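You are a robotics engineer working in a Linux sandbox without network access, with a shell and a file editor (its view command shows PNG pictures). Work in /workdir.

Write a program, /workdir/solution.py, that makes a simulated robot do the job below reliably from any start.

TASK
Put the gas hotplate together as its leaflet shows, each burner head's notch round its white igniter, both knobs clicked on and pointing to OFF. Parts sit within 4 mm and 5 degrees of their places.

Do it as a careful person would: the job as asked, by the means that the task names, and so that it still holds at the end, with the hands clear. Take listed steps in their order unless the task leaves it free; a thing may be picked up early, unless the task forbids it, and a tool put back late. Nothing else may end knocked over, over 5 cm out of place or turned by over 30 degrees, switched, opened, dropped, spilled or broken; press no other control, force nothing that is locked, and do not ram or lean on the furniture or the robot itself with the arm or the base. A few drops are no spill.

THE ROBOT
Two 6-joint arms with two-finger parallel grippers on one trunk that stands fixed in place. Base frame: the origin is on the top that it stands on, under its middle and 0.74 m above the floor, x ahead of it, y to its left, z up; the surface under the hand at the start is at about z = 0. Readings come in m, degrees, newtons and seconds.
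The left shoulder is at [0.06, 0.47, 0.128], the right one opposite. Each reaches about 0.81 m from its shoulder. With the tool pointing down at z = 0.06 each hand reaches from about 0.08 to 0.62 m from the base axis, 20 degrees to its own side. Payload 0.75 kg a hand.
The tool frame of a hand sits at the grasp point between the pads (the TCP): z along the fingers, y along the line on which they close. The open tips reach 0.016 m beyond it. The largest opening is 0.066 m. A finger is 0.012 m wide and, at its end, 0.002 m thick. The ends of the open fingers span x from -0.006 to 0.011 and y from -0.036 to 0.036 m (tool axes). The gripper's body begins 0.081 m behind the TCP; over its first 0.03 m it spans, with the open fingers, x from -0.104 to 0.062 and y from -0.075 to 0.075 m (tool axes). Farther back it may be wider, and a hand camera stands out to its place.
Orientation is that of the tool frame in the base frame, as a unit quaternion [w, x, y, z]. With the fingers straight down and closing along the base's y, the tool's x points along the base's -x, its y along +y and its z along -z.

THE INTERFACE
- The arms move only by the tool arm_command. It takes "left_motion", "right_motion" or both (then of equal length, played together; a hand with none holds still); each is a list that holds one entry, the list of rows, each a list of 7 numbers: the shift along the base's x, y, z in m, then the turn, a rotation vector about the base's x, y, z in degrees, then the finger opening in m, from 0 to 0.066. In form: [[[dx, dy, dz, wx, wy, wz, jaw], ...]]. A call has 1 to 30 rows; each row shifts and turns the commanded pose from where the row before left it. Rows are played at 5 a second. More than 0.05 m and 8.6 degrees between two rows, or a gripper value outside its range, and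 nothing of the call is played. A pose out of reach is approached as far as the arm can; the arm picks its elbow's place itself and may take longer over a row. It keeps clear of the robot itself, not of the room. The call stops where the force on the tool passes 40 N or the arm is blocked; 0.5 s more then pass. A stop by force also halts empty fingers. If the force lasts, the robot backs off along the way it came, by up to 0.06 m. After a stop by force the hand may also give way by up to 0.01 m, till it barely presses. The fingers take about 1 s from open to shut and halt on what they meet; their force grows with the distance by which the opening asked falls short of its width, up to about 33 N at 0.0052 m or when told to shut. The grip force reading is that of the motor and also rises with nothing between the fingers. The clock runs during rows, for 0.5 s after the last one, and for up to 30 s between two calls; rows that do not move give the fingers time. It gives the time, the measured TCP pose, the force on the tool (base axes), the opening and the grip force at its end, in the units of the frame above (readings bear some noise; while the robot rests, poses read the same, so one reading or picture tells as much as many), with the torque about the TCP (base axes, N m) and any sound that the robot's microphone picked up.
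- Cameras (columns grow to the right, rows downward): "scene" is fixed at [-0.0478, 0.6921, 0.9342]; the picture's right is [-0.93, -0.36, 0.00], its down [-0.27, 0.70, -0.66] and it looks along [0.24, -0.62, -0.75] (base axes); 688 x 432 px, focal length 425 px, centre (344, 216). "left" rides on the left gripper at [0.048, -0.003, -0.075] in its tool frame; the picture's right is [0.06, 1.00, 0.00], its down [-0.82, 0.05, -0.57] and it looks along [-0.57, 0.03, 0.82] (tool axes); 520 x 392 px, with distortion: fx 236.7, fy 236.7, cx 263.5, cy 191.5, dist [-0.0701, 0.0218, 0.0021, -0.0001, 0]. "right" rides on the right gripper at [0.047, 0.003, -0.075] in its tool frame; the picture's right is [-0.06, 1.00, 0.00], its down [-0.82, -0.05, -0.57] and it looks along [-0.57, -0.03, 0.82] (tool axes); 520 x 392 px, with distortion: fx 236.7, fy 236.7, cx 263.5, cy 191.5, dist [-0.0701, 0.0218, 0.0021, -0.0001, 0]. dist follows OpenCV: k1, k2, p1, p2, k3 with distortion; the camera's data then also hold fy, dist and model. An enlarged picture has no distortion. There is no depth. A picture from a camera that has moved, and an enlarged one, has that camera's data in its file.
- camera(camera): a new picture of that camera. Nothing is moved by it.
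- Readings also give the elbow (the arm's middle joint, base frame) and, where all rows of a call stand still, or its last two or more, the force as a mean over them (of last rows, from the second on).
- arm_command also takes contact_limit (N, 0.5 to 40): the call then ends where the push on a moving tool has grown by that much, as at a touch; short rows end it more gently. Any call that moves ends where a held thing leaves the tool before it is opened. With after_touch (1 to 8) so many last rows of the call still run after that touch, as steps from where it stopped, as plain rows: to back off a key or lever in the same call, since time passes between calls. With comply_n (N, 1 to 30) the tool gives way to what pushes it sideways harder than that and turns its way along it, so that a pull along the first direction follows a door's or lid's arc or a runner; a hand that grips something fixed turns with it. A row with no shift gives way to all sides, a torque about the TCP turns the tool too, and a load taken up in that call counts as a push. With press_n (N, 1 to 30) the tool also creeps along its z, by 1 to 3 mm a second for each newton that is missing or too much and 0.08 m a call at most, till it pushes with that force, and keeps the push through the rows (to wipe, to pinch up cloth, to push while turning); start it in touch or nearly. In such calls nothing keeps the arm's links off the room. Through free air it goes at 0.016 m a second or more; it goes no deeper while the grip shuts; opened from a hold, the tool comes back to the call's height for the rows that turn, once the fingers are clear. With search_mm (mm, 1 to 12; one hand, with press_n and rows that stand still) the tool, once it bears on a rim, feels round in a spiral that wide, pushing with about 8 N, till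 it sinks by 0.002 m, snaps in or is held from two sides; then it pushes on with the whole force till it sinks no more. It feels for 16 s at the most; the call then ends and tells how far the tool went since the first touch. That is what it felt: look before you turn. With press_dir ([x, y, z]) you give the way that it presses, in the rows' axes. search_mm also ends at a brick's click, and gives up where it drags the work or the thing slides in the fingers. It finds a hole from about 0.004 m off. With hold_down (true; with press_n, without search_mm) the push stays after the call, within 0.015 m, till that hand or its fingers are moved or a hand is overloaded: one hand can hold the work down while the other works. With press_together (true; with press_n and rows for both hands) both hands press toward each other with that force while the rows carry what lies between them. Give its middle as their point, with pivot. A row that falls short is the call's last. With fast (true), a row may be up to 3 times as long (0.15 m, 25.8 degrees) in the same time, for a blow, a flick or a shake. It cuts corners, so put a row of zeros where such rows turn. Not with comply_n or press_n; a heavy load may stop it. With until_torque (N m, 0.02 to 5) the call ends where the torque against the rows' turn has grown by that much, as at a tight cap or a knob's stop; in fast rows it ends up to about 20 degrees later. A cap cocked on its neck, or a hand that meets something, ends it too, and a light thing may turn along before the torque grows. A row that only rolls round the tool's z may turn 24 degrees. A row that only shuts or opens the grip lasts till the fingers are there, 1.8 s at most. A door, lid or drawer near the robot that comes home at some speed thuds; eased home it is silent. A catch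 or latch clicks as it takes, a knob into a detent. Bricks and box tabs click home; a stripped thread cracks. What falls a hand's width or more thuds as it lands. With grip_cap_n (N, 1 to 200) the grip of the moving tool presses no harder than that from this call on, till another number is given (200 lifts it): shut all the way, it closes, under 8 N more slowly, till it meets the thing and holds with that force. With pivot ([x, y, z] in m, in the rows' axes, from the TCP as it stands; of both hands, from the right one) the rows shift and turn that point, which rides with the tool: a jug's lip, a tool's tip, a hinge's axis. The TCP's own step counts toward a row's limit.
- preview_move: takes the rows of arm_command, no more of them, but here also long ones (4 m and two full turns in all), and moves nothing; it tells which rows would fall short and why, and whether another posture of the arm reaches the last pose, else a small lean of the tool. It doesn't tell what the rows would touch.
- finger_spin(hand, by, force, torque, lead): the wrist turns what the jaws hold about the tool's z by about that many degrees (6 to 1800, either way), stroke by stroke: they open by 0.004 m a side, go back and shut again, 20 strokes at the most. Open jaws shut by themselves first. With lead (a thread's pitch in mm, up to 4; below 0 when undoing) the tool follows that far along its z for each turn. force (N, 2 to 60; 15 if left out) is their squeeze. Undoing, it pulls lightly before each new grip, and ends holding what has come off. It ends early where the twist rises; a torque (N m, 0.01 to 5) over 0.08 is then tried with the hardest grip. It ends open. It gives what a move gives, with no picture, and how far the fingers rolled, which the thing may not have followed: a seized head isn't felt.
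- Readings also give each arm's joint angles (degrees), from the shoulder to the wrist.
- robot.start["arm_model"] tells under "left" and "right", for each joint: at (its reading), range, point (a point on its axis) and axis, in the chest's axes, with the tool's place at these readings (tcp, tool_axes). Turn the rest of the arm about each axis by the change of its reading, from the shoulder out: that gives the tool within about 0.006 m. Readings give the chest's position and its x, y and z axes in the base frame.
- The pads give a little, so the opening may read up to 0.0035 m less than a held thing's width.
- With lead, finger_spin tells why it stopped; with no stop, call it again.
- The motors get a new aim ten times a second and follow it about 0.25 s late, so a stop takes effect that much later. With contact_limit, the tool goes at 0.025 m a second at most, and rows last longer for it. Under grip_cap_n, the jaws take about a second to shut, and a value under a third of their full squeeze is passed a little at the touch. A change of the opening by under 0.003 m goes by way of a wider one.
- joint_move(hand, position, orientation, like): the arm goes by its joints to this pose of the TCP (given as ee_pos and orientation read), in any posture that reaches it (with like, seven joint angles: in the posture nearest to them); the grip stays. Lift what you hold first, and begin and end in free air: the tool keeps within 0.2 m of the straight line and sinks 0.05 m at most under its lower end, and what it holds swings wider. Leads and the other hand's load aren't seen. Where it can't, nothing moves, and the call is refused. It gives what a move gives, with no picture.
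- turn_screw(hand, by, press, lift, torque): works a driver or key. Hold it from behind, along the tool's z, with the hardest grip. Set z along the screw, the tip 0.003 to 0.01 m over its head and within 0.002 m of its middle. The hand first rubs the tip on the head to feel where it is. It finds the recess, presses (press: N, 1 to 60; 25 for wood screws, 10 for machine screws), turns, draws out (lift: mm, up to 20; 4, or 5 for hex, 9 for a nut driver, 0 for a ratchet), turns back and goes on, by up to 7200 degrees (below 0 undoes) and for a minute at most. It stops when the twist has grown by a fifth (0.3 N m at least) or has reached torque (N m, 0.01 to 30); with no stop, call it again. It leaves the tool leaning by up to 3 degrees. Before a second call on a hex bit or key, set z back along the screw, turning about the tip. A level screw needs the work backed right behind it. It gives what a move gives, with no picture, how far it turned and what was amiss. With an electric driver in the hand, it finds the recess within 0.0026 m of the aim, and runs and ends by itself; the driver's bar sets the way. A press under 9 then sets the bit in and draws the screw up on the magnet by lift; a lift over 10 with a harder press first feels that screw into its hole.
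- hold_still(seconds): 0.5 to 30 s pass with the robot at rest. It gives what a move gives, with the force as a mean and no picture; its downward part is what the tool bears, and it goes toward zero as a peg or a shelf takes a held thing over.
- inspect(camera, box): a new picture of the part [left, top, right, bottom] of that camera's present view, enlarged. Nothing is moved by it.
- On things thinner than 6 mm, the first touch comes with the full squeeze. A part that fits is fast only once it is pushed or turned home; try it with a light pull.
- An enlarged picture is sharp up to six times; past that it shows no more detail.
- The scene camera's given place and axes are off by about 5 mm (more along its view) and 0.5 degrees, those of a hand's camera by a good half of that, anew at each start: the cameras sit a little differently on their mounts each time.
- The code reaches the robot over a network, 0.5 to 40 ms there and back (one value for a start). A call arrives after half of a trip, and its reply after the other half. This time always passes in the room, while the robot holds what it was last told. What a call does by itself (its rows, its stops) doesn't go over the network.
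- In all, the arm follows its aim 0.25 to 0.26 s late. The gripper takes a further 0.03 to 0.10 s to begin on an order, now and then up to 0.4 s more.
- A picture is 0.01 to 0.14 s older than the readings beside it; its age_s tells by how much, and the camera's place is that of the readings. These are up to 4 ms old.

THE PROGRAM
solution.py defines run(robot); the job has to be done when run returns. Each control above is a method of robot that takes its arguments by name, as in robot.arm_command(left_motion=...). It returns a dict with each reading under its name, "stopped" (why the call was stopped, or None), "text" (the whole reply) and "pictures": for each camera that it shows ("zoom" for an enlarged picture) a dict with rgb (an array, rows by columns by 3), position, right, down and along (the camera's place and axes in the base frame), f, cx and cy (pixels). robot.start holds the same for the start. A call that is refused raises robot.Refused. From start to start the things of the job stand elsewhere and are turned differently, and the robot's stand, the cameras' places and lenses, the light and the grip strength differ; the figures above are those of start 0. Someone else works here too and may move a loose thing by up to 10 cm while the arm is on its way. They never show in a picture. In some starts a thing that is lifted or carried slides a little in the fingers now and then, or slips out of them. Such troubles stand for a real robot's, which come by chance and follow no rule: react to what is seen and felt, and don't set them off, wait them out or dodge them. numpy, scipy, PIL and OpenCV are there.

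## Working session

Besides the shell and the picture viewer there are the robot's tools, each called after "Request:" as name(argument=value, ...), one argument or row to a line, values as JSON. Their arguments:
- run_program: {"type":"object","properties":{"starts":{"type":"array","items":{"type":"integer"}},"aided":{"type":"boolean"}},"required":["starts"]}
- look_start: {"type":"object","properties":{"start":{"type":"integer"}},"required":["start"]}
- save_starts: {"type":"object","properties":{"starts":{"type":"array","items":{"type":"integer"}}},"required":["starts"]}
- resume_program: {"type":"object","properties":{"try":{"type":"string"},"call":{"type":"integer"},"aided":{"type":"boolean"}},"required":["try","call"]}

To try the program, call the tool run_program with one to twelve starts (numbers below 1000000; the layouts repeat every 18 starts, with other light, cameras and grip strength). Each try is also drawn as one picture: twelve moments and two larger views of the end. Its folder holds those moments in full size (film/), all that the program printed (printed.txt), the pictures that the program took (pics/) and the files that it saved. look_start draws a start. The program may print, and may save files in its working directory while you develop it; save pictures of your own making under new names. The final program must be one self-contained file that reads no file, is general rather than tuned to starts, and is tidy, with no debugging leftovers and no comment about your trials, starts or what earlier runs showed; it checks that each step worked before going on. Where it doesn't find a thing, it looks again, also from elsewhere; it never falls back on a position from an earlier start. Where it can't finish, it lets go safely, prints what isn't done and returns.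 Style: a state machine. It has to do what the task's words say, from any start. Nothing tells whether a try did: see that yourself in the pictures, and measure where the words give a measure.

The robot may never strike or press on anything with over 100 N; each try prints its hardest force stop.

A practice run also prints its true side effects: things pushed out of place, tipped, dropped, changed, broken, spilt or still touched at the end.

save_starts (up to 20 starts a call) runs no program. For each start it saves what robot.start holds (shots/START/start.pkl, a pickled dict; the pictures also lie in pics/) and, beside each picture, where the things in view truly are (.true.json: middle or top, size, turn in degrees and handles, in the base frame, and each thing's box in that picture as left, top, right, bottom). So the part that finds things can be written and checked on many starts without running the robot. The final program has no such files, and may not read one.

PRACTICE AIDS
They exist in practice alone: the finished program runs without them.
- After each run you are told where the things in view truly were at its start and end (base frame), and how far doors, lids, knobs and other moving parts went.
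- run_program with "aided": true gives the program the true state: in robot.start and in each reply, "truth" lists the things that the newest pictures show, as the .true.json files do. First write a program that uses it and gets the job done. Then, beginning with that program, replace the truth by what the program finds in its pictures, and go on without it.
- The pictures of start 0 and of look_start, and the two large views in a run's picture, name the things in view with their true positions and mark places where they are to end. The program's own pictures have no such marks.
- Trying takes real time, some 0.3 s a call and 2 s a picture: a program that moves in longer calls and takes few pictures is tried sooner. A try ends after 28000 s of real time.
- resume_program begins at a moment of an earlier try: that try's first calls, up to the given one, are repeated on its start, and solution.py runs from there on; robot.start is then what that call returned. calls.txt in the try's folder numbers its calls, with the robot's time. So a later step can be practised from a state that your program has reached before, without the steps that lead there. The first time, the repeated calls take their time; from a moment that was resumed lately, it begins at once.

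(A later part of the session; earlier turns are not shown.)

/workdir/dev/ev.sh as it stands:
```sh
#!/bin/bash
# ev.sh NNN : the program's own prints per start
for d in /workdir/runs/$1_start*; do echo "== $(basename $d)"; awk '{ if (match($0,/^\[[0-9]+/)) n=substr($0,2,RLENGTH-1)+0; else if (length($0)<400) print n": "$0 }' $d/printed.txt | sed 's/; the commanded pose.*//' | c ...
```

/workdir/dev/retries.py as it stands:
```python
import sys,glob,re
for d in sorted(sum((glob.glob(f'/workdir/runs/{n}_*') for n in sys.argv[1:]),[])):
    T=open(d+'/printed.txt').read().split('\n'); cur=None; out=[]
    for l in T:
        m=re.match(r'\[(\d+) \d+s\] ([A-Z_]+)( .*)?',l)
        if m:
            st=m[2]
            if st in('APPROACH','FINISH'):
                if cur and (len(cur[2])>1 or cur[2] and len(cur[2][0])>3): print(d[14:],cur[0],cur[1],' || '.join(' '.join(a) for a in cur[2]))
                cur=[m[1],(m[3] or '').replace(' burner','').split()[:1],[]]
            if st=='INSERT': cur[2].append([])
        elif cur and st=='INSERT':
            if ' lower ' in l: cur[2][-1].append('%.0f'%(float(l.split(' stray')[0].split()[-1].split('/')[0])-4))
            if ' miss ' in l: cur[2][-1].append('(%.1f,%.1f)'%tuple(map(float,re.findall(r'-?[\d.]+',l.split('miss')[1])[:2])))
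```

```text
                                                                                                                                                                                                                                                                                                                                                                                                                                                                                                                                                                                                                                                                                                                                                                                                                                                                                                                                                                                                                                                                                                                                                                                                                                                                                                                                                                                                                                                                                                                                                                                                                                                                                                                                                                                                                                                                                                                                                                                                                                                                                                                                                                                                                                                                                                                                                                                                                                                                                   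                                                                                                               .

start 303: the program ran to its end; ended at 1671 s after 1291 calls; force stops 0; side effects: none; picture: runs/045_start303/film.png
truly, at the start (base frame, m): drip pan middle [0.458, 0.263, 0.01], turned -82.0 degrees; burner head middle [0.536, 0.395, 0.01], turned 40.0 degrees; burner cap middle [0.23, 0.462, 0.008], turned -51.0 degrees; small grate middle [0.535, -0.378, 0.021], turned 168.0 degrees; drip pan middle [0.288, 0.336, 0.01], turned 109.0 degrees; burner head middle [0.431, 0.424, 0.01], turned -57.0 degrees; burner cap middle [0.402, -0.277, 0.008], turned 19.0 degrees; small grate middle [0.231, -0.361, 0.021], turned 12.0 degrees; red knob middle [0.238, -0.495, 0.014], turned 106.0 degrees; red knob middle [0.381, -0.436, 0.014], turned -130.0 degrees; gas hotplate middle [0.349, -0.015, 0.039], turned -90.0 degrees; hotplate leaflet middle [0.608, -0.057, 0.133], turned -89.0 degrees
truly, at the end (base frame, m): drip pan middle [0.37, -0.103, 0.063], turned -64.0 degrees; burner head middle [0.37, 0.073, 0.072], turned -93.0 degrees; burner cap middle [0.37, 0.072, 0.084], turned -98.0 degrees; small grate middle [0.37, 0.074, 0.078], turned 180.0 degrees; drip pan middle [0.368, 0.074, 0.063], turned 57.0 degrees; burner head middle [0.37, -0.102, 0.072], turned -89.0 degrees; burner cap middle [0.371, -0.101, 0.084], turned -12.0 degrees; small grate middle [0.369, -0.104, 0.078], turned 0.0 degrees; red knob middle [0.262, 0.073, 0.08], turned -90.0 degrees; red knob middle [0.262, -0.103, 0.08], turned -90.0 degrees; coffee filter ring middle [0.355, -0.845, 0.013], turned -90.0 degrees; linen tray middle [0.375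, 0.87, 0.023], turned 0.0 degrees; coffee basket middle [0.405, -0.965, 0.023], turned -90.0 degrees
                                                                                                                                                                                                                                                                                                                                                                                                                                                                                                                                                                                                                                                                                                                                                                                                                                                                                                                                                                                                                                                                                                                                                                                                                                                                                                                                                                                                                                                                                                                                                                                                                                                                                                                                                                                                                                                                                                                                                                                                                                                                                                                                                                                                                                                                                                                                                                                          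                                                                                                                                                                                                        .

start 304: the program ran to its end; ended at 1610 s after 1251 calls; force stops 0; side effects: none; picture: runs/045_start304/film.png
truly, at the start (base frame, m): drip pan middle [0.44, 0.384, 0.01], turned 177.0 degrees; burner head middle [0.324, 0.35, 0.01], turned 85.0 degrees; burner cap middle [0.334, 0.512, 0.008], turned -154.0 degrees; small grate middle [0.479, -0.326, 0.021], turned -86.0 degrees; drip pan middle [0.15, 0.305, 0.01], turned -74.0 degrees; burner head middle [0.457, 0.521, 0.01], turned -18.0 degrees; burner cap middle [0.498, -0.452, 0.008], turned -60.0 degrees; small grate middle [0.259, -0.303, 0.021], turned -108.0 degrees; red knob middle [0.373, -0.481, 0.014], turned 75.0 degrees; red knob middle [0.573, -0.53, 0.014], turned -46.0 degrees; gas hotplate middle [0.348, -0.015, 0.039], turned -90.0 degrees; hotplate leaflet middle [0.587, 0.07, 0.133], turned -90.0 degrees
truly, at the end (base frame, m): drip pan middle [0.369, -0.103, 0.063], turned 169.0 degrees; burner head middle [0.369, 0.073, 0.072], turned -87.0 degrees; burner cap middle [0.37, 0.074, 0.084], turned 161.0 degrees; small grate middle [0.369, 0.074, 0.078], turned -180.0 degrees; drip pan middle [0.37, 0.073, 0.063], turned -73.0 degrees; burner head middle [0.371, -0.103, 0.072], turned -90.0 degrees; burner cap middle [0.372, -0.103, 0.084], turned 61.0 degrees; small grate middle [0.369, -0.104, 0.078], turned -90.0 degrees; red knob middle [0.262, -0.103, 0.08], turned -90.0 degrees; red knob middle [0.262, 0.073, 0.08], turned -90.0 degrees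; coffee filter ring middle [0.355, -0.845, 0.013], turned -90.0 degrees; linen tray middle [0.375, 0.87, 0.023], turned 0.0 degrees
                                                                                                                                                                                                                                                                                                                                                                                                                                                                                                                                                                                                                                                                                                                                                                                                                                                                                                                                                                                                                                                                                                                                                                                                                                                                                                                                                                                                                                                                                                                                                                                                                                                                                                                                                                                                                                                                                                                                                                                                                                                                                                                                                                                                                                                                                                                                                           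                                                                                                                                                                                                                                       .

start 307: the program ran to its end; ended at 1657 s after 1256 calls; force stops 0; side effects: none; picture: runs/045_start307/film.png
truly, at the start (base frame, m): drip pan middle [0.353, 0.302, 0.01], turned -95.0 degrees; burner cap middle [0.393, 0.465, 0.008], turned -163.0 degrees; small grate middle [0.415, -0.302, 0.021], turned -105.0 degrees; drip pan middle [0.085, 0.225, 0.01], turned -148.0 degrees; burner head middle [0.193, 0.447, 0.01], turned 179.0 degrees; burner cap middle [0.52, -0.456, 0.008], turned -92.0 degrees; small grate middle [0.081, -0.244, 0.021], turned -2.0 degrees; red knob middle [0.256, -0.409, 0.014], turned 8.0 degrees; red knob middle [0.362, -0.561, 0.014], turned -179.0 degrees; gas hotplate middle [0.349, -0.015, 0.039], turned -90.0 degrees; hotplate leaflet middle [0.644, -0.049, 0.133], turned -92.0 degrees
truly, at the end (base frame, m): drip pan middle [0.37, 0.073, 0.063], turned -109.0 degrees; burner head middle [0.37, 0.073, 0.072], turned -93.0 degrees; burner cap middle [0.371, 0.073, 0.084], turned 152.0 degrees; small grate middle [0.369, 0.074, 0.078], turned 0.0 degrees; drip pan middle [0.369, -0.102, 0.063], turned -83.0 degrees; burner head middle [0.371, -0.103, 0.072], turned -91.0 degrees; burner cap middle [0.371, -0.103, 0.084], turned -47.0 degrees; small grate middle [0.369, -0.104, 0.078], turned 0.0 degrees; red knob middle [0.262, 0.073, 0.08], turned -90.0 degrees; red knob middle [0.262, -0.103, 0.08], turned -90.0 degrees; coffee filter ring middle [0.355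, -0.845, 0.013], turned -90.0 degrees; linen tray middle [0.375, 0.87, 0.023], turned 0.0 degrees; coffee basket middle [0.405, -0.965, 0.023], turned -90.0 degrees
                                                                                                                                                                                                                                                                                                                                                                                                                                                                                                                                                                                                                                                                                                                                                                                                                                                                                                                                                                                                                                                                                                                                                                                                                                                                                                                                                                                                                                                                                                                                                                                                                                                                                                                                                                                                                                                                                                                                                                                                                                                                                                                                                                                                                                                                                                                          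                                                                                                                                                                                                                                                                        .

start 308: the program ran to its end; ended at 1813 s after 1387 calls; force stops 0; side effects: none; picture: runs/045_start308/film.png
truly, at the start (base frame, m): drip pan middle [0.342, 0.437, 0.01], turned -6.0 degrees; burner head middle [0.43, 0.286, 0.01], turned -104.0 degrees; burner cap middle [0.33, 0.242, 0.008], turned 166.0 degrees; small grate middle [0.613, -0.37, 0.021], turned -62.0 degrees; drip pan middle [0.135, 0.175, 0.01], turned -97.0 degrees; burner head middle [0.188, 0.493, 0.01], turned -5.0 degrees; burner cap middle [0.209, -0.383, 0.008], turned 162.0 degrees; small grate middle [0.335, -0.314, 0.021], turned -88.0 degrees; red knob middle [0.429, -0.536, 0.014], turned -87.0 degrees; red knob middle [0.194, -0.24, 0.014], turned 130.0 degrees; gas hotplate middle [0.349, -0.015, 0.039], turned -90.0 degrees; hotplate leaflet middle [0.586, 0.006, 0.133], turned -90.0 degrees
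truly, at the end (base frame, m): drip pan middle [0.369, -0.101, 0.063], turned -33.0 degrees; burner head middle [0.37, 0.074, 0.072], turned -87.0 degrees; burner cap middle [0.37, 0.074, 0.084], turned -163.0 degrees; small grate middle [0.369, 0.074, 0.078], turned -90.0 degrees; drip pan middle [0.372, 0.073, 0.063], turned -87.0 degrees; burner head middle [0.371, -0.103, 0.072], turned -91.0 degrees; burner cap middle [0.372, -0.103, 0.084], turned 177.0 degrees; small grate middle [0.369, -0.104, 0.078], turned -90.0 degrees; red knob middle [0.262, -0.103, 0.08], turned -90.0 degrees; red knob middle [0.262, 0.073, 0.08], turned -90.0 degrees; coffee filter ring middle [0.355, -0.845, 0.013], turned -90.0 degrees; linen tray middle [0.375, 0.87, 0.023], turned 0.0 degrees; coffee basket middle [0.405, -0.965, 0.023], turned -90.0 degrees
                                                                                                                                                                                                                                                                                                                                                                                                                                                                                                                                                                                                                                                                                                                                                                                                                                                                                                                                                                                                                                                                                                                                                                                                                                                                                                                                                                                                                                                                                                                                                                                                   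                                                                                                                                                                                                                                                                                                                                                                                                                                                                                                                                                                                                                                                                                                                                                                                                                                                                                                                                                                                               .

start 309: the program ran to its end; ended at 1494 s after 1158 calls; force stops 0; side effects: none; picture: runs/045_start309/film.png
truly, at the start (base frame, m): drip pan middle [0.388, 0.223, 0.01], turned 125.0 degrees; burner head middle [0.411, 0.388, 0.01], turned -156.0 degrees; burner cap middle [0.309, 0.396, 0.008], turned -76.0 degrees; small grate middle [0.443, -0.369, 0.021], turned -67.0 degrees; drip pan middle [0.113, 0.158, 0.01], turned -72.0 degrees; burner head middle [0.572, 0.253, 0.01], turned 88.0 degrees; burner cap middle [0.611, -0.448, 0.008], turned -171.0 degrees; small grate middle [0.08, -0.31, 0.021], turned -84.0 degrees; red knob middle [0.283, -0.489, 0.014], turned 102.0 degrees; red knob middle [0.437, -0.548, 0.014], turned -55.0 degrees; gas hotplate middle [0.348, -0.065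, 0.039], turned -90.0 degrees; hotplate leaflet middle [0.642, -0.032, 0.133], turned -92.0 degrees
truly, at the end (base frame, m): drip pan middle [0.369, 0.023, 0.063], turned 165.0 degrees; burner head middle [0.37, 0.023, 0.072], turned -94.0 degrees; burner cap middle [0.37, 0.024, 0.084], turned 14.0 degrees; small grate middle [0.37, -0.154, 0.078], turned 0.0 degrees; drip pan middle [0.368, -0.153, 0.063], turned -30.0 degrees; burner head middle [0.369, -0.153, 0.072], turned -90.0 degrees; burner cap middle [0.37, -0.153, 0.084], turned -126.0 degrees; small grate middle [0.369, 0.022, 0.078], turned 180.0 degrees; red knob middle [0.262, 0.023, 0.08], turned -90.0 degrees; red knob middle [0.262, -0.153, 0.08], turned -90.0 degrees; linen tray middle [0.375, 0.82, 0.023], turned 0.0 degrees; coffee filter ring middle [0.355, -0.895, 0.013], turned -90.0 degrees
                                                                                                                                                                                                                                                                                                                                                                                                                                                                                                                                                                                                                                                                                                                                                                                                                                                                                                                                                                                                                                                                                                                                                                                                                                                                                                                                                                                                                                                                                                                                                                      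                                                                                                                                                                                                                                                                                                                                                                                                                                                                                                                                                                                                                                                                                                                                                                                                                                                                                                                                                                                                                            .

start 310: the program ran to its end; ended at 2078 s after 1634 calls; force stops 0; side effects: none; picture: runs/045_start310/film.png
truly, at the start (base frame, m): drip pan middle [0.585, 0.221, 0.01], turned 54.0 degrees; burner head middle [0.344, 0.178, 0.01], turned -167.0 degrees; burner cap middle [0.517, 0.419, 0.008], turned -2.0 degrees; small grate middle [0.396, -0.341, 0.021], turned -98.0 degrees; drip pan middle [0.103, 0.204, 0.01], turned 44.0 degrees; burner head middle [0.23, 0.384, 0.01], turned 35.0 degrees; burner cap middle [0.265, -0.376, 0.008], turned 82.0 degrees; small grate middle [0.132, -0.287, 0.021], turned 171.0 degrees; red knob middle [0.316, -0.467, 0.014], turned 5.0 degrees; gas hotplate middle [0.349, -0.065, 0.039], turned -90.0 degrees; hotplate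 leaflet middle [0.633, -0.149, 0.133], turned -85.0 degrees
truly, at the end (base frame, m): drip pan middle [0.369, -0.152, 0.063], turned 56.0 degrees; burner head middle [0.371, -0.153, 0.072], turned -92.0 degrees; burner cap middle [0.37, 0.025, 0.084], turned -107.0 degrees; small grate middle [0.369, 0.023, 0.078], turned -90.0 degrees; drip pan middle [0.37, 0.023, 0.063], turned 14.0 degrees; burner head middle [0.37, 0.024, 0.072], turned -89.0 degrees; burner cap middle [0.372, -0.152, 0.084], turned 109.0 degrees; small grate middle [0.369, -0.153, 0.078], turned 180.0 degrees; red knob middle [0.262, 0.023, 0.08], turned -90.0 degrees; red knob middle [0.262, -0.153, 0.08], turned -90.0 degrees; linen tray middle [0.375, 0.82, 0.023], turned 0.0 degrees; coffee filter ring middle [0.355, -0.895, 0.013], turned -90.0 degrees
                                                                                                                                                                                                                                                                                                                                                                                                                                                                                                                                                                                                                                                                                                                                                                                                                                                                                                                                                                                                                                                                                                                                                                                                                                                                                                                                                                                                                                                                                                                                                                                                            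                                                                                                                                                                                                                                                                                                                                                                                                                                                                                                                                                                                                                                                                                                                                                                                                                                                                                                                                                                                      .

start 311: the program ran to its end; ended at 1763 s after 1382 calls; force stops 0; side effects: none; picture: runs/045_start311/film.png
truly, at the start (base frame, m): drip pan middle [0.521, 0.338, 0.01], turned -58.0 degrees; burner head middle [0.495, 0.526, 0.01], turned 161.0 degrees; burner cap middle [0.381, 0.564, 0.008], turned -67.0 degrees; small grate middle [0.468, -0.293, 0.021], turned -112.0 degrees; drip pan middle [0.207, 0.325, 0.01], turned -130.0 degrees; burner head middle [0.216, 0.544, 0.01], turned -144.0 degrees; burner cap middle [0.38, -0.478, 0.008], turned 31.0 degrees; small grate middle [0.183, -0.266, 0.021], turned -71.0 degrees; red knob middle [0.315, -0.345, 0.014], turned 148.0 degrees; red knob middle [0.245, -0.42, 0.014], turned -62.0 degrees; gas hotplate middle [0.348, 0.035, 0.039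], turned -90.0 degrees; hotplate leaflet middle [0.639, 0.026, 0.133], turned -91.0 degrees
truly, at the end (base frame, m): drip pan middle [0.371, -0.054, 0.063], turned -9.0 degrees; burner head middle [0.37, 0.124, 0.072], turned -94.0 degrees; burner cap middle [0.371, 0.124, 0.084], turned -126.0 degrees; small grate middle [0.369, 0.124, 0.078], turned 0.0 degrees; drip pan middle [0.37, 0.122, 0.063], turned -147.0 degrees; burner head middle [0.37, -0.053, 0.072], turned -91.0 degrees; burner cap middle [0.37, -0.052, 0.084], turned 77.0 degrees; small grate middle [0.37, -0.053, 0.078], turned -90.0 degrees; red knob middle [0.262, 0.123, 0.08], turned -90.0 degrees; red knob middle [0.262, -0.053, 0.08], turned -90.0 degrees; coffee filter ring middle [0.355, -0.795, 0.013], turned -90.0 degrees; coffee basket middle [0.405, -0.915, 0.023], turned -90.0 degrees; linen tray middle [0.375, 0.92, 0.023], turned 0.0 degrees; pump stem middle [0.285, -0.985, 0.08], turned -90.0 degrees
                                                                                                                                                                                                                                                                                                                                                                                                                                                                                                                                                                                                                                                                                                                                                                                                                                                                                                                                                                                                                                                                                                                                                                                                                                                                                                                                                                                                                                              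                                                                                                                                                                                                                                                                                                                                                                                                                                                                                                                                                                                                                                                                                                                                                                                                                                                                                                                                                                                                                                                                                                                                                    .

start 313: the program ran to its end; ended at 1538 s after 1204 calls; force stops 0; side effects: none; picture: runs/045_start313/film.png
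truly, at the start (base frame, m): drip pan middle [0.47, 0.383, 0.01], turned -87.0 degrees; burner head middle [0.462, 0.544, 0.01], turned -65.0 degrees; burner cap middle [0.226, 0.468, 0.008], turned -105.0 degrees; small grate middle [0.364, -0.237, 0.021], turned 85.0 degrees; drip pan middle [0.069, 0.188, 0.01], turned -1.0 degrees; burner head middle [0.186, 0.563, 0.01], turned -24.0 degrees; burner cap middle [0.225, -0.468, 0.008], turned 140.0 degrees; small grate middle [0.187, -0.261, 0.021], turned 170.0 degrees; red knob middle [0.408, -0.393, 0.014], turned 128.0 degrees; red knob middle [0.477, -0.389, 0.014], turned -47.0 degrees; gas hotplate middle [0.298, 0.035, 0.039], turned -90.0 degrees; hotplate leaflet middle [0.559, -0.034, 0.133], turned -89.0 degrees
truly, at the end (base frame, m): drip pan middle [0.32, -0.053, 0.063], turned 133.0 degrees; burner head middle [0.32, 0.123, 0.072], turned -86.0 degrees; burner cap middle [0.322, 0.123, 0.084], turned -158.0 degrees; small grate middle [0.319, -0.054, 0.078], turned 90.0 degrees; drip pan middle [0.318, 0.124, 0.063], turned 42.0 degrees; burner head middle [0.32, -0.052, 0.072], turned -89.0 degrees; burner cap middle [0.32, -0.051, 0.084], turned -161.0 degrees; small grate middle [0.319, 0.124, 0.078], turned -180.0 degrees; red knob middle [0.212, -0.053, 0.08], turned -90.0 degrees; red knob middle [0.212, 0.123, 0.08], turned -90.0 degrees; coffee filter ring middle [0.305, -0.795, 0.013], turned -90.0 degrees; coffee basket middle [0.355, -0.915, 0.023], turned -90.0 degrees; linen tray middle [0.325, 0.92, 0.023], turned 0.0 degrees
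                                                                                                                                                                                                                                                                                                                                                                                                                                                                                                                                                                                                                                                                                                                                                                                                                                                                                                                                                                                                                                                                                                                                                                                                                                                                                                                                                                                                                                                                                                                                                                                                                                                                                                                                                                                                                                                                                                                                                                                                                                                                                                                                                                                                                                                                                                                                                                                                                                                                                                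                                                                                                  .

start 314: the program ran to its end; ended at 1775 s after 1369 calls; force stops 0; side effects: none; picture: runs/045_start314/film.png
truly, at the start (base frame, m): drip pan middle [0.359, 0.375, 0.01], turned -84.0 degrees; burner head middle [0.501, 0.357, 0.01], turned -66.0 degrees; burner cap middle [0.2, 0.474, 0.008], turned 123.0 degrees; small grate middle [0.534, -0.296, 0.021], turned -20.0 degrees; drip pan middle [0.031, 0.267, 0.01], turned 178.0 degrees; burner head middle [0.331, 0.544, 0.01], turned -29.0 degrees; burner cap middle [0.336, -0.287, 0.008], turned 53.0 degrees; small grate middle [0.093, -0.282, 0.021], turned 124.0 degrees; red knob middle [0.251, -0.448, 0.014], turned 136.0 degrees; red knob middle [0.398, -0.39, 0.014], turned -118.0 degrees; gas hotplate middle [0.298, 0.035, 0.039], turned -90.0 degrees; hotplate leaflet middle [0.583, 0.041, 0.133], turned -92.0 degrees; coffee filter ring middle [0.305, -0.795, 0.013], turned -90.0 degrees
truly, at the end (base frame, m): drip pan middle [0.321, -0.054, 0.063], turned -65.0 degrees; burner head middle [0.319, -0.053, 0.072], turned -90.0 degrees; burner cap middle [0.32, 0.121, 0.084], turned 48.0 degrees; small grate middle [0.32, -0.054, 0.078], turned 90.0 degrees; drip pan middle [0.322, 0.124, 0.063], turned -117.0 degrees; burner head middle [0.32, 0.122, 0.072], turned -87.0 degrees; burner cap middle [0.319, -0.053, 0.084], turned 83.0 degrees; small grate middle [0.319, 0.124, 0.078], turned 0.0 degrees; red knob middle [0.212, 0.123, 0.08], turned -90.0 degrees; red knob middle [0.212, -0.053, 0.08], turned -90.0 degrees; coffee filter ring middle [0.305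, -0.795, 0.013], turned -90.0 degrees; coffee basket middle [0.355, -0.915, 0.023], turned -90.0 degrees; linen tray middle [0.325, 0.92, 0.023], turned 0.0 degrees
                                                                                                                                                                                                                                                                                                                                                                                                                                                                                                                                                                                                                                                                                                                                                                                                                                                                                                                                                                                                                                                                                                                                                                                                                                                                                                                                                                                                                                                                                                                                                                                                                                                                                                                                                                                                                                                                                                                                                                                                                                                                                                                                                                                                                                                                                                                          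                                                                                                                                                                                                                                                                        .
```

```bash
cd /workdir; cat dev/build.sh; dev/ev.sh 045 | head -150; python3 dev/retries.py 045 | head -60
```

```text
#!/bin/bash
# build.sh final | build.sh [extra files]
cd /workdir
if [ "$1" = final ]; then cat src/[a-z]_*.py > solution.py; else cat src/[a-z]_*.py "$@" dev/spy.py $POST > solution.py; fi
python3 -c "import ast;ast.parse(open('solution.py').read())" && wc -l solution.py
== 045_start300
420: APPROACH: the burner head is not where it was
490: INJECT head twist
1296: real 1638 s, cpu 102 s, pictures 324
== 045_start301
201: CARRY: stopped in row 1 (left hand): the held thing left the tool
312: CARRY: stopped in row 20 (right hand): the held thing left the tool
577: INJECT head twist
1384: real 1695 s, cpu 121 s, pictures 332
== 045_start302
406: INJECT head twist
583: APPROACH: the burner cap is not where it was
1212: real 1556 s, cpu 87 s, pictures 315
== 045_start303
333: INJECT head twist
988: APPROACH: the knob is not where it was
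1290: real 1634 s, cpu 95 s, pictures 322
== 045_start304
322: INJECT head twist
1250: real 1560 s, cpu 95 s, pictures 318
== 045_start307
321: INJECT head twist
414: APPROACH: the burner head is not where it was
1255: real 1564 s, cpu 108 s, pictures 328
== 045_start308
203: CARRY: stopped in row 1 (left hand): the held thing left the tool
378: INJECT head twist
686: APPROACH: the burner cap is not where it was
967: CARRY: stopped in row 6 (left hand): the held thing left the tool
1386: real 1705 s, cpu 110 s, pictures 355
== 045_start309
183: APPROACH: the drip pan is not where it was
346: INJECT head twist
1157: real 1469 s, cpu 103 s, pictures 313
== 045_start310
202: CARRY: stopped in row 14 (left hand): the held thing left the tool
513: INJECT head twist
965: The right burner head does not sit right.
1633: real 1921 s, cpu 126 s, pictures 459
== 045_start311
317: GRASP: stopped in row 2 (left hand): the held thing left the tool
331: INJECT head twist
436: GRASP: stopped in row 2 (left hand): the held thing left the tool
788: CARRY: stopped in row 7 (right hand): the held thing left the tool
835: GRASP: the grate does not sit right in the hand
836: RECOVER: stopped in row 1 (right hand): the held thing left the tool
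1380: real 1665 s, cpu 119 s, pictures 339
== 045_start313
260: INJECT head twist
496: APPROACH: the burner cap is not where it was
1202: real 1520 s, cpu 90 s, pictures 313
== 045_start314
127: CARRY: stopped in row 1 (left hand): the held thing left the tool
315: INJECT head twist
1367: real 1730 s, cpu 110 s, pictures 342
```

```bash
cd /workdir; dev/build.sh final; cp solution.py dev/final_046.py; grep -n "truth\|open(\|INJECT\|imwrite\|pickle\|import " solution.py; sed -n 1,420p solution.py
```

```text
2122 solution.py
8:from dataclasses import dataclass
9:from enum import Enum, auto
11:import cv2
12:import numpy as np
13:from scipy.optimize import least_squares
14:from scipy.spatial.transform import Rotation
"""Puts the gas hotplate together: drip pans, burner heads, caps, grates, knobs.

Things are found by fitting edge models to the cameras' pictures. The arms are
calibrated on the hotplate; each part is then measured in the hand, lined up by
sight and lowered by feel. A part that lies on the wrong side is passed on by
way of the worktop between the arms. The state machine is at the end.
"""
from dataclasses import dataclass
from enum import Enum, auto

import cv2
import numpy as np
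from scipy.optimize import least_squares
from scipy.spatial.transform import Rotation

inv = np.linalg.inv
norm = np.linalg.norm


# --------------------------------------------------------------------------
# Poses: 4 x 4 matrices, lengths in mm, angles in degrees
# --------------------------------------------------------------------------

def turn(x=0.0, y=0.0, z=0.0):
    """Rotation matrix of a rotation vector."""
    return Rotation.from_rotvec([x, y, z], degrees=True).as_matrix()


def turn_of(rot):
    """Rotation vector of a rotation matrix."""
    return Rotation.from_matrix(rot).as_rotvec(degrees=True)


def pose(at=(0, 0, 0), rot=None):
    out = np.eye(4)
    out[:3, 3] = at
    if rot is not None:
        out[:3, :3] = rot
    return out


def apply(frame, points):
    return np.asarray(points, float) @ frame[:3, :3].T + frame[:3, 3]


def moved(frame, step):
    """The frame shifted by step[:3] and turned about its origin by step[3:]."""
    return pose(frame[:3, 3] + step[:3], turn(*step[3:]) @ frame[:3, :3])


def between(start, end):
    """The step that moves start to end."""
    return np.r_[end[:3, 3] - start[:3, 3], turn_of(end[:3, :3] @ start[:3, :3].T)]


def raised(frame, height):
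    return pose((0, 0, height)) @ frame


def wrap(angle, period=360.0):
    return (angle + period / 2) % period - period / 2


def heading(vector):
    return np.degrees(np.arctan2(vector[1], vector[0]))


def yaw_of(frame):
    return heading(frame[:2, 0])


def tilt_of(frame):
    return np.degrees(np.arccos(np.clip(frame[2, 2], -1, 1)))


def levelled(frame):
    return pose(frame[:3, 3], turn(z=yaw_of(frame)))


def unit(vectors):
    return vectors / (norm(vectors, axis=-1, keepdims=True) + 1e-12)


# --------------------------------------------------------------------------
# Shapes: the edges to look for and the solid that hides some of them
# --------------------------------------------------------------------------

def line(start, end, count, fillet=0.0):
    """Edge samples, one a row: place, direction and radius of its rounding."""
    start, end = np.array(start, float), np.array(end, float)
    along = (np.arange(count)[:, None] + 0.5) / count
    return np.c_[start + along * (end - start), np.tile(unit(end - start), (count, 1)),
                 np.full(count, fillet)]


def circle(radius, z, count, at=(0, 0), fillet=0.0, gap=0.0):
    """Edge samples of a level circle that leaves out gap degrees either side of x."""
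    angle = np.radians(gap + (360 - 2 * gap) * (np.arange(count) + 0.5) / count)
    cos, sin, one = np.cos(angle), np.sin(angle), np.ones(count)
    return np.c_[at[0] + radius * cos, at[1] + radius * sin, z * one,
                 -sin, cos, 0 * one, fillet * one]


def polygon(corners, z, spacing, fillet=0.0):
    corners = np.c_[np.array(corners, float), np.full(len(corners), z)]
    return np.vstack([line(a, b, max(1, int(norm(b - a) / spacing)), fillet)
                      for a, b in zip(corners, np.roll(corners, -1, axis=0))])


def rectangle(x0, x1, y0, y1, z, spacing, fillet=0.0):
    return polygon([(x0, y0), (x1, y0), (x1, y1), (x0, y1)], z, spacing, fillet)


def column(radius, z0, z1, count, at=(0, 0)):
    """The two flanks of an upright cylinder."""
    return line((*at, z0), (*at, z1), count, radius)


def fourfold(edges):
    turns = [turn(z=90 * k).T for k in range(4)]
    return np.vstack([np.c_[edges[:, :3] @ rot, edges[:, 3:6] @ rot, edges[:, 6]]
                      for rot in turns])


def slab(*spans, fillet=0.0):
    """Signed distance to a rounded box, each span being (coordinate, low, high)."""
    out = [np.maximum(low - value, value - high) + fillet for value, low, high in spans]
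    deepest = np.maximum.reduce(out)
    if not fillet:
        return deepest
    return np.sqrt(sum(np.maximum(o, 0) ** 2 for o in out)) + np.minimum(deepest, 0) - fillet


def block(xs, ys, zs):
    return np.array([(x, y, z) for x in xs for y in ys for z in zs], float)


def drum(radius, z0, z1, at=(0, 0)):
    return np.vstack([circle(radius, z, 24, at)[:, :3] for z in (z0, z1)])


def ring(section):
    """Convex pieces of a ring whose section is given as (radius, z) corners."""
    corners = np.array([(radius, 0, z) for radius, z in section], float)
    return [np.vstack([corners @ turn(z=angle + step) for step in (0, 10, 20)])
            for angle in range(0, 360, 20)]


class Shape:
    """Edges, solid (signed distance of x, y, z) and convex pieces of one kind of thing."""

    RAY = np.r_[0, 0.5, np.arange(1, 12), np.arange(12, 46, 1.5)].astype(np.float32)

    def __init__(self, edges, solid, hulls):
        edges = np.vstack(edges)
        far_side = edges[edges[:, 6] > 0] * [1, 1, 1, 1, 1, 1, -1]
        self.edges = np.vstack([edges, far_side])
        self.solid = solid
        self.hulls = hulls
        self.points = np.vstack([self.edges[::3, :3], *hulls])

    def contour(self, eye):
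        """Every edge sample, the rounded ones put where they are seen from the eye."""
        points, tangents = self.edges[:, :3], self.edges[:, 3:6]
        return points + self.edges[:, 6:] * unit(np.cross(tangents, eye - points)), tangents

    def shows(self, points, eye):
        start = points.T.astype(np.float32)[:, :, None]
        way = unit(eye - points).T.astype(np.float32)[:, :, None]
        return self.solid(*(start + way * self.RAY)).min(axis=1) > -0.15


# --------------------------------------------------------------------------
# The things. A part's frame is in the middle of its underside, with x toward
# its notch or pointer. The hotplate's is on its top between the burners, with
# x toward the igniters and OFF.
# --------------------------------------------------------------------------

PLATE_HEIGHT = 64.0
BURNER_Y = 88.0
STEM_X = -108.0
IGNITER_X = 25.0
FOOT_SPAN = 63.0
FINGERTIP = np.array([3.3, 0.0, 16.0])
TOOL_DOWN = np.diag([-1.0, 1.0, -1.0])


def plate_shape():
    def solid(x, y, z):
        y = np.abs(y)
        well, stem = np.hypot(x, y - BURNER_Y), np.hypot(x - STEM_X, y - BURNER_Y)
        body = slab((x, -141, 81), (y, -181, 181), (z, -PLATE_HEIGHT, 0))
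        return np.minimum.reduce([
            np.maximum(body, -slab((well, -50, 46.2), (z, -13.2, 50))),
            slab((well, -14, 14), (z, -30, -2.3)),
            slab((well, -9, 8.6), (z, -30, 11), fillet=2),
            slab((np.hypot(x - IGNITER_X, y - BURNER_Y), -2, 2), (z, -30, 14)),
            slab((stem, -9, 8.7), (z, -9, 2.1)),
            slab((stem, -3, 2.8), (z, -9, 13), fillet=1)])

    lettering = np.vstack([
        rectangle(-4.6, 5.0, 24.8, 26.6, 0, 2), rectangle(-4.6, 5.0, 28.6, 30.4, 0, 2),
        rectangle(-4.6, 5.0, 35.0, 36.8, 0, 2), rectangle(-3.7, 4.1, -25.9, -24.5, 0, 2),
        rectangle(-3.7, -2.4, -30.0, -24.5, 0, 2), circle(4.0, 0, 12, (0.15, -35.05)),
        circle(2.7, 0, 8, (0.15, -35.05)), circle(3.65, 0, 12, (25.7, 6.4)),
        circle(2.5, 0, 8, (25.7, 6.4)), rectangle(22.1, 29.4, 0.3, 1.6, 0, 2),
        rectangle(22.1, 29.4, -6.1, -4.8, 0, 2), rectangle(28.2, 29.4, -3.6, 1.6, 0, 2),
        rectangle(28.2, 29.4, -10.0, -4.8, 0, 2)])
    edges = [rectangle(-141.2, 81.1, -181.2, 181.2, 0, 5)]
    for y in (BURNER_Y, -BURNER_Y):
        well, stem, igniter = (0, y), (STEM_X, y), (IGNITER_X, y)
        edges += [circle(4.15, 0, 16, (a, y + b))
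                  for a in (FOOT_SPAN, -FOOT_SPAN) for b in (FOOT_SPAN, -FOOT_SPAN)]
        edges += [circle(46.2, 0, 40, well), circle(14.05, -2.3, 28, well),
                  column(14.05, -13, -2.3, 4, well), column(8.65, -2.3, 9, 4, well),
                  circle(6.65, 8.8, 20, well, fillet=2), circle(5.75, 11.3, 14, well),
                  column(2.2, -13, 13, 10, igniter), circle(8.7, 2.1, 28, stem),
                  column(2.8, 2.1, 12, 6, stem), circle(1.8, 12, 12, stem, fillet=1),
                  lettering + [*stem, 0, 0, 0, 0, 0]]
    return Shape(edges, solid, [block((-141, 81), (-181, 181), (-PLATE_HEIGHT, 0))])


def leaflet_shape():
    """The leaning board; its frame is on the table in the middle of its front edge."""
    depth, half, height = 149.5, 210.0, 265.0
    slope = np.hypot(depth, height)

    def solid(x, y, z):
        return np.maximum(slab((x, 0, 193), (y, -half, half), (z, -height, height)),
                          (z * depth - x * height) / slope)

    corners = np.array([(0, -half, 3), (0, half, 3), (depth, half, height), (depth, -half, height)])
    edges = [line(a, b, 40) for a, b in zip(corners, np.roll(corners, -1, axis=0))]
    return Shape(edges, solid, [np.vstack([corners, block((193,), (-half, half), (0,))])])


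def pan_shape():
    def solid(x, y, z):
        r = np.hypot(x, y)
        return np.minimum.reduce([
            slab((r, 55.4, 58), (z, 11, 20)), slab((r, 43.4, 58), (z, 11, 13)),
            slab((r - 0.4 * z, 38.2, 40.6), (z, 0, 13)), slab((r, 31.9, 40.6), (z, 0, 2))])

    edges = [circle(58, 20, 90), circle(55.4, 20, 90), circle(58, 11, 60), circle(43.4, 13, 60),
             circle(39, 2, 40), circle(31.9, 2, 60)]
    return Shape(edges, solid, ring([(32, 0), (32, 2), (41, 0), (58, 11), (58, 20), (55, 20)]))


def notch_edges(z):
    cos, sin = np.cos(np.radians(9.3)), np.sin(np.radians(9.3))
    return np.vstack([line((20 * cos, 20 * s, z), (30 * cos, 30 * s, z), 14) for s in (sin, -sin)])


def head_shape():
    def solid(x, y, z):
        r = np.hypot(x, y)
        notch = np.minimum(x * np.tan(np.radians(9.3)) - np.abs(y), r - 19.6)
        return np.minimum.reduce([
            np.maximum(slab((r, 9.55, 30), (z, 0, 8.8)), notch),
            slab((r, 15.5, 19.6), (z, 0, 20)), slab((r, 9.55, 19.6), (z, 0, 13))])

    edges = [circle(30, 8.8, 80, gap=10), circle(30, 0, 30, gap=10), circle(19.6, 20, 60),
             circle(15.5, 20, 60), circle(9.55, 13, 40), circle(9.55, 1, 40),
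             notch_edges(8.8), notch_edges(0)]
    return Shape(edges, solid, [drum(30, 0, 9), drum(20, 9, 20)])


def cap_shape():
    def solid(x, y, z):
        r = np.hypot(x, y)
        return np.minimum.reduce([
            slab((r, -22, 22), (z, 5, 13.5), fillet=1.2), slab((r, -22, 22), (z, 5, 10)),
            slab((r, -14, 14), (z, 0, 15))])

    edges = [circle(20.8, 12.3, 110, fillet=1.2), circle(22, 5, 90), column(22, 5, 12, 3)]
    return Shape(edges, solid, [drum(22, 5, 14), drum(14, 0, 15)])


def grate_shape():
    def solid(x, y, z):
        out, aside = np.maximum(np.abs(x), np.abs(y)), np.minimum(np.abs(x), np.abs(y))
        foot = np.hypot(out - FOOT_SPAN, aside - FOOT_SPAN)
        prong = np.maximum(slab((out, 27, 65), (aside, -3, 2.9), (z, 0, 42)), 42.7 - 0.21 * out - z)
        return np.minimum.reduce([
            slab((out, 59.8, 66.3), (z, 20, 30)), prong,
            slab((foot, -7, 6.5), (z, 8, 22)), slab((foot, -3, 3), (z, 0, 20))])

    foot = (FOOT_SPAN, FOOT_SPAN)
    side = [line((x, -55, z), (x, 55, z), 22) for x in (59.8, 66.3) for z in (20, 30)]
    side += [line((27, y, 42), (58, y, 42), 10) for y in (2.9, -2.9)]
    side += [line((27, y, 37), (58, y, 30.5), 8) for y in (2.9, -2.9)]
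    side += [line((27, -2.5, z), (27, 2.5, z), 3) for z in (37, 42)]
    side += [column(6.5, 8, 20, 4, foot), circle(6.5, 8, 16, foot), column(3, 0, 8, 3, foot)]
    hulls = [block((59, 67), (-67, 67), (20, 30)), block((27, 66), (-3, 3), (30, 42)),
             drum(6.5, 0, 24, foot)]
    return Shape([fourfold(np.vstack(side))], solid,
                 [hull @ turn(z=90 * k) for hull in hulls for k in range(4)])


def pointer_edges():
    return polygon([(16.3, 0), (0.9, 3.55), (0.9, -3.55)], 27.6, 1.0)


def knob_shape():
    def solid(x, y, z):
        return np.minimum(slab((np.hypot(x, y), -19, 19), (z, 0, 12.7)),
                          slab((x, -17.9, 17.9), (y, -5.33, 5.33), (z, 5, 26.7), fillet=2))

    edges = [circle(19, 0, 80), circle(19, 12.7, 80), column(19, 0, 12.7, 6),
             rectangle(-15.9, 15.9, -3.33, 3.33, 24.7, 1.7, fillet=2), pointer_edges()]
    edges += [column(2, 13.5, 24.5, 5, (x, y)) for x in (15.9, -15.9) for y in (3.33, -3.33)]
    return Shape(edges, solid, [drum(19, 0, 12.7), block((-18, 18), (-5.3, 5.3), (12, 27))])


def finger_shape(gap):
    """The fingers as their own camera sees them, in the tool's frame."""
    edges, hulls = [], []
    for side in (1, -1):
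        def place(points):
            return (np.array(points, float) + (0, gap / 2, 0)) * (1, side, 1)

        outline = place([(-12.4, 2.8, -14), (-1.6, -0.25, 15.75), (8.2, -0.15, 16),
                         (8.2, 1.5, 16), (13.9, 15.5, -14)])
        edges += [line(a, b, n) for a, b, n in zip(outline, outline[1:], (24, 12, 2, 24))]
        hulls += [np.vstack([outline, place([(-28, 6, -55), (-28, 34, -55), (21.7, 34.6, -55),
                                             (21.7, 6, -55)])]),
                  place(block((0, 21), (8, 35), (-33, -75)))]
    return Shape(edges, lambda x, y, z: np.ones_like(x), hulls)


def hand_points(gap):
    """Points on the outside of the fingers, the gripper's body and the camera."""
    sections = np.array([(-55, -28, 22, 6, 40), (-32, -20, 22, 5, 38), (-14, -13, 14, 3, 16),
                         (1, -7, 11, 1, 9), (16, -2, 8, 0, 2)])
    points = [GRIPPER_BODY]
    for z in (16, 11, 6, 0, -7, -14, -23, -32, -43, -55):
        x0, x1, y0, y1 = (np.interp(z, sections[:, 0], values) for values in sections.T[1:])
        across = gap / 2 + np.array([y0, (y0 + y1) / 2, y1])
        points.append(block((x0, (x0 + x1) / 2, x1), np.r_[across, -across], (z,)))
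    return np.vstack(points)


def round_foot(points, radius, height):
    """How far points stay outside a cylinder round the upright axis of either arm."""
    x, y, z = points.T
    return np.maximum(np.hypot(x - 60, np.abs(y) - 470) - radius, z - height).min()


def stand_clearance(points):
    """How far points stay from the robot's own mast and the feet of its arms."""
    x, y, z = points.T
    mast = np.minimum.reduce([slab((np.hypot(x, y), -49, 49), (z, -50, 48), fillet=1),
                              slab((np.hypot(x, y), -37, 37), (z, 0, 115), fillet=5),
                              np.hypot(x + 0.35 * np.maximum(z - 100, 0), y) - 22])
    return min(mast.min(), round_foot(points, 100, 22), round_foot(points, 68, 170))


def foot_clearance(tool, gap):
    """How far a hand is from where the robot holds it off its arms' feet, fingers as boxes."""
    across = gap / 2 + np.array([0, 20, 40])
    fingers = apply(tool, block((-28, 22), np.r_[across, -across], (16, -20, -55)))
    return min(round_foot(fingers, 99, 24), round_foot(fingers, 88, 100),
               round_foot(apply(tool, GRIPPER_BODY), 72, 170))


def shoulder_clearance(points):
    """How far points stay outside the room that the arms' shoulders overhang."""
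    return round_foot(points, 112, 170)


def joined(shape, others, their_edges=True):
    """One shape made of a shape and others, these given as (shape, pose in its frame)."""
    def solid(x, y, z):
        distance = shape.solid(x, y, z)
        for other, frame in others:
            rows = inv(frame)[:3].astype(np.float32)
            distance = np.minimum(distance, other.solid(*[a * x + b * y + c * z + d
                                                          for a, b, c, d in rows]))
        return distance

    edges = [shape.edges] + [
        np.c_[apply(frame, other.edges[:, :3]), other.edges[:, 3:6] @ frame[:3, :3].T,
              other.edges[:, 6]] for other, frame in others if their_edges]
    return Shape([e[e[:, 6] >= 0] for e in edges], solid, shape.hulls)


@dataclass(eq=False)
class Hold:
    """A way to hold a part: the fingertips' place on it and the hand's heading."""
    at: tuple
    yaw: float
    width: float
    opening: float
    step: int            # it repeats at every so many degrees round the part
    cant: float = 0.0    # by which the inner fingertip is raised
    cost: float = 0.0    # over 0 for a makeshift, in which the part may turn

    def tool(self, angle, lean):
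        """The tool in the part's frame, taken round the part and leant about its closing line."""
        rot = turn(x=-self.cant) @ turn(z=self.yaw) @ turn(y=lean) @ TOOL_DOWN
        at = np.array(self.at) + (0, 0, 4 * abs(np.sin(np.radians(lean))))
        return pose(rot=turn(z=angle)) @ pose(at - rot @ FINGERTIP, rot)


@dataclass(eq=False)
class Kind:
    name: str
    shape: Shape
    plan: list             # level edges that stand out from afar
    radius: float
    height: float
    period: float          # turn after which it looks the same; 0 if it is round
    seat: tuple            # x and z of its place on the hotplate
    entry: float           # z at which it first meets what it goes on
    guided: float          # z from which that guides it
    play: float            # how far off it may be on going in
    holds: list
    marks: object = None   # edges that tell which way it points

    @property
```

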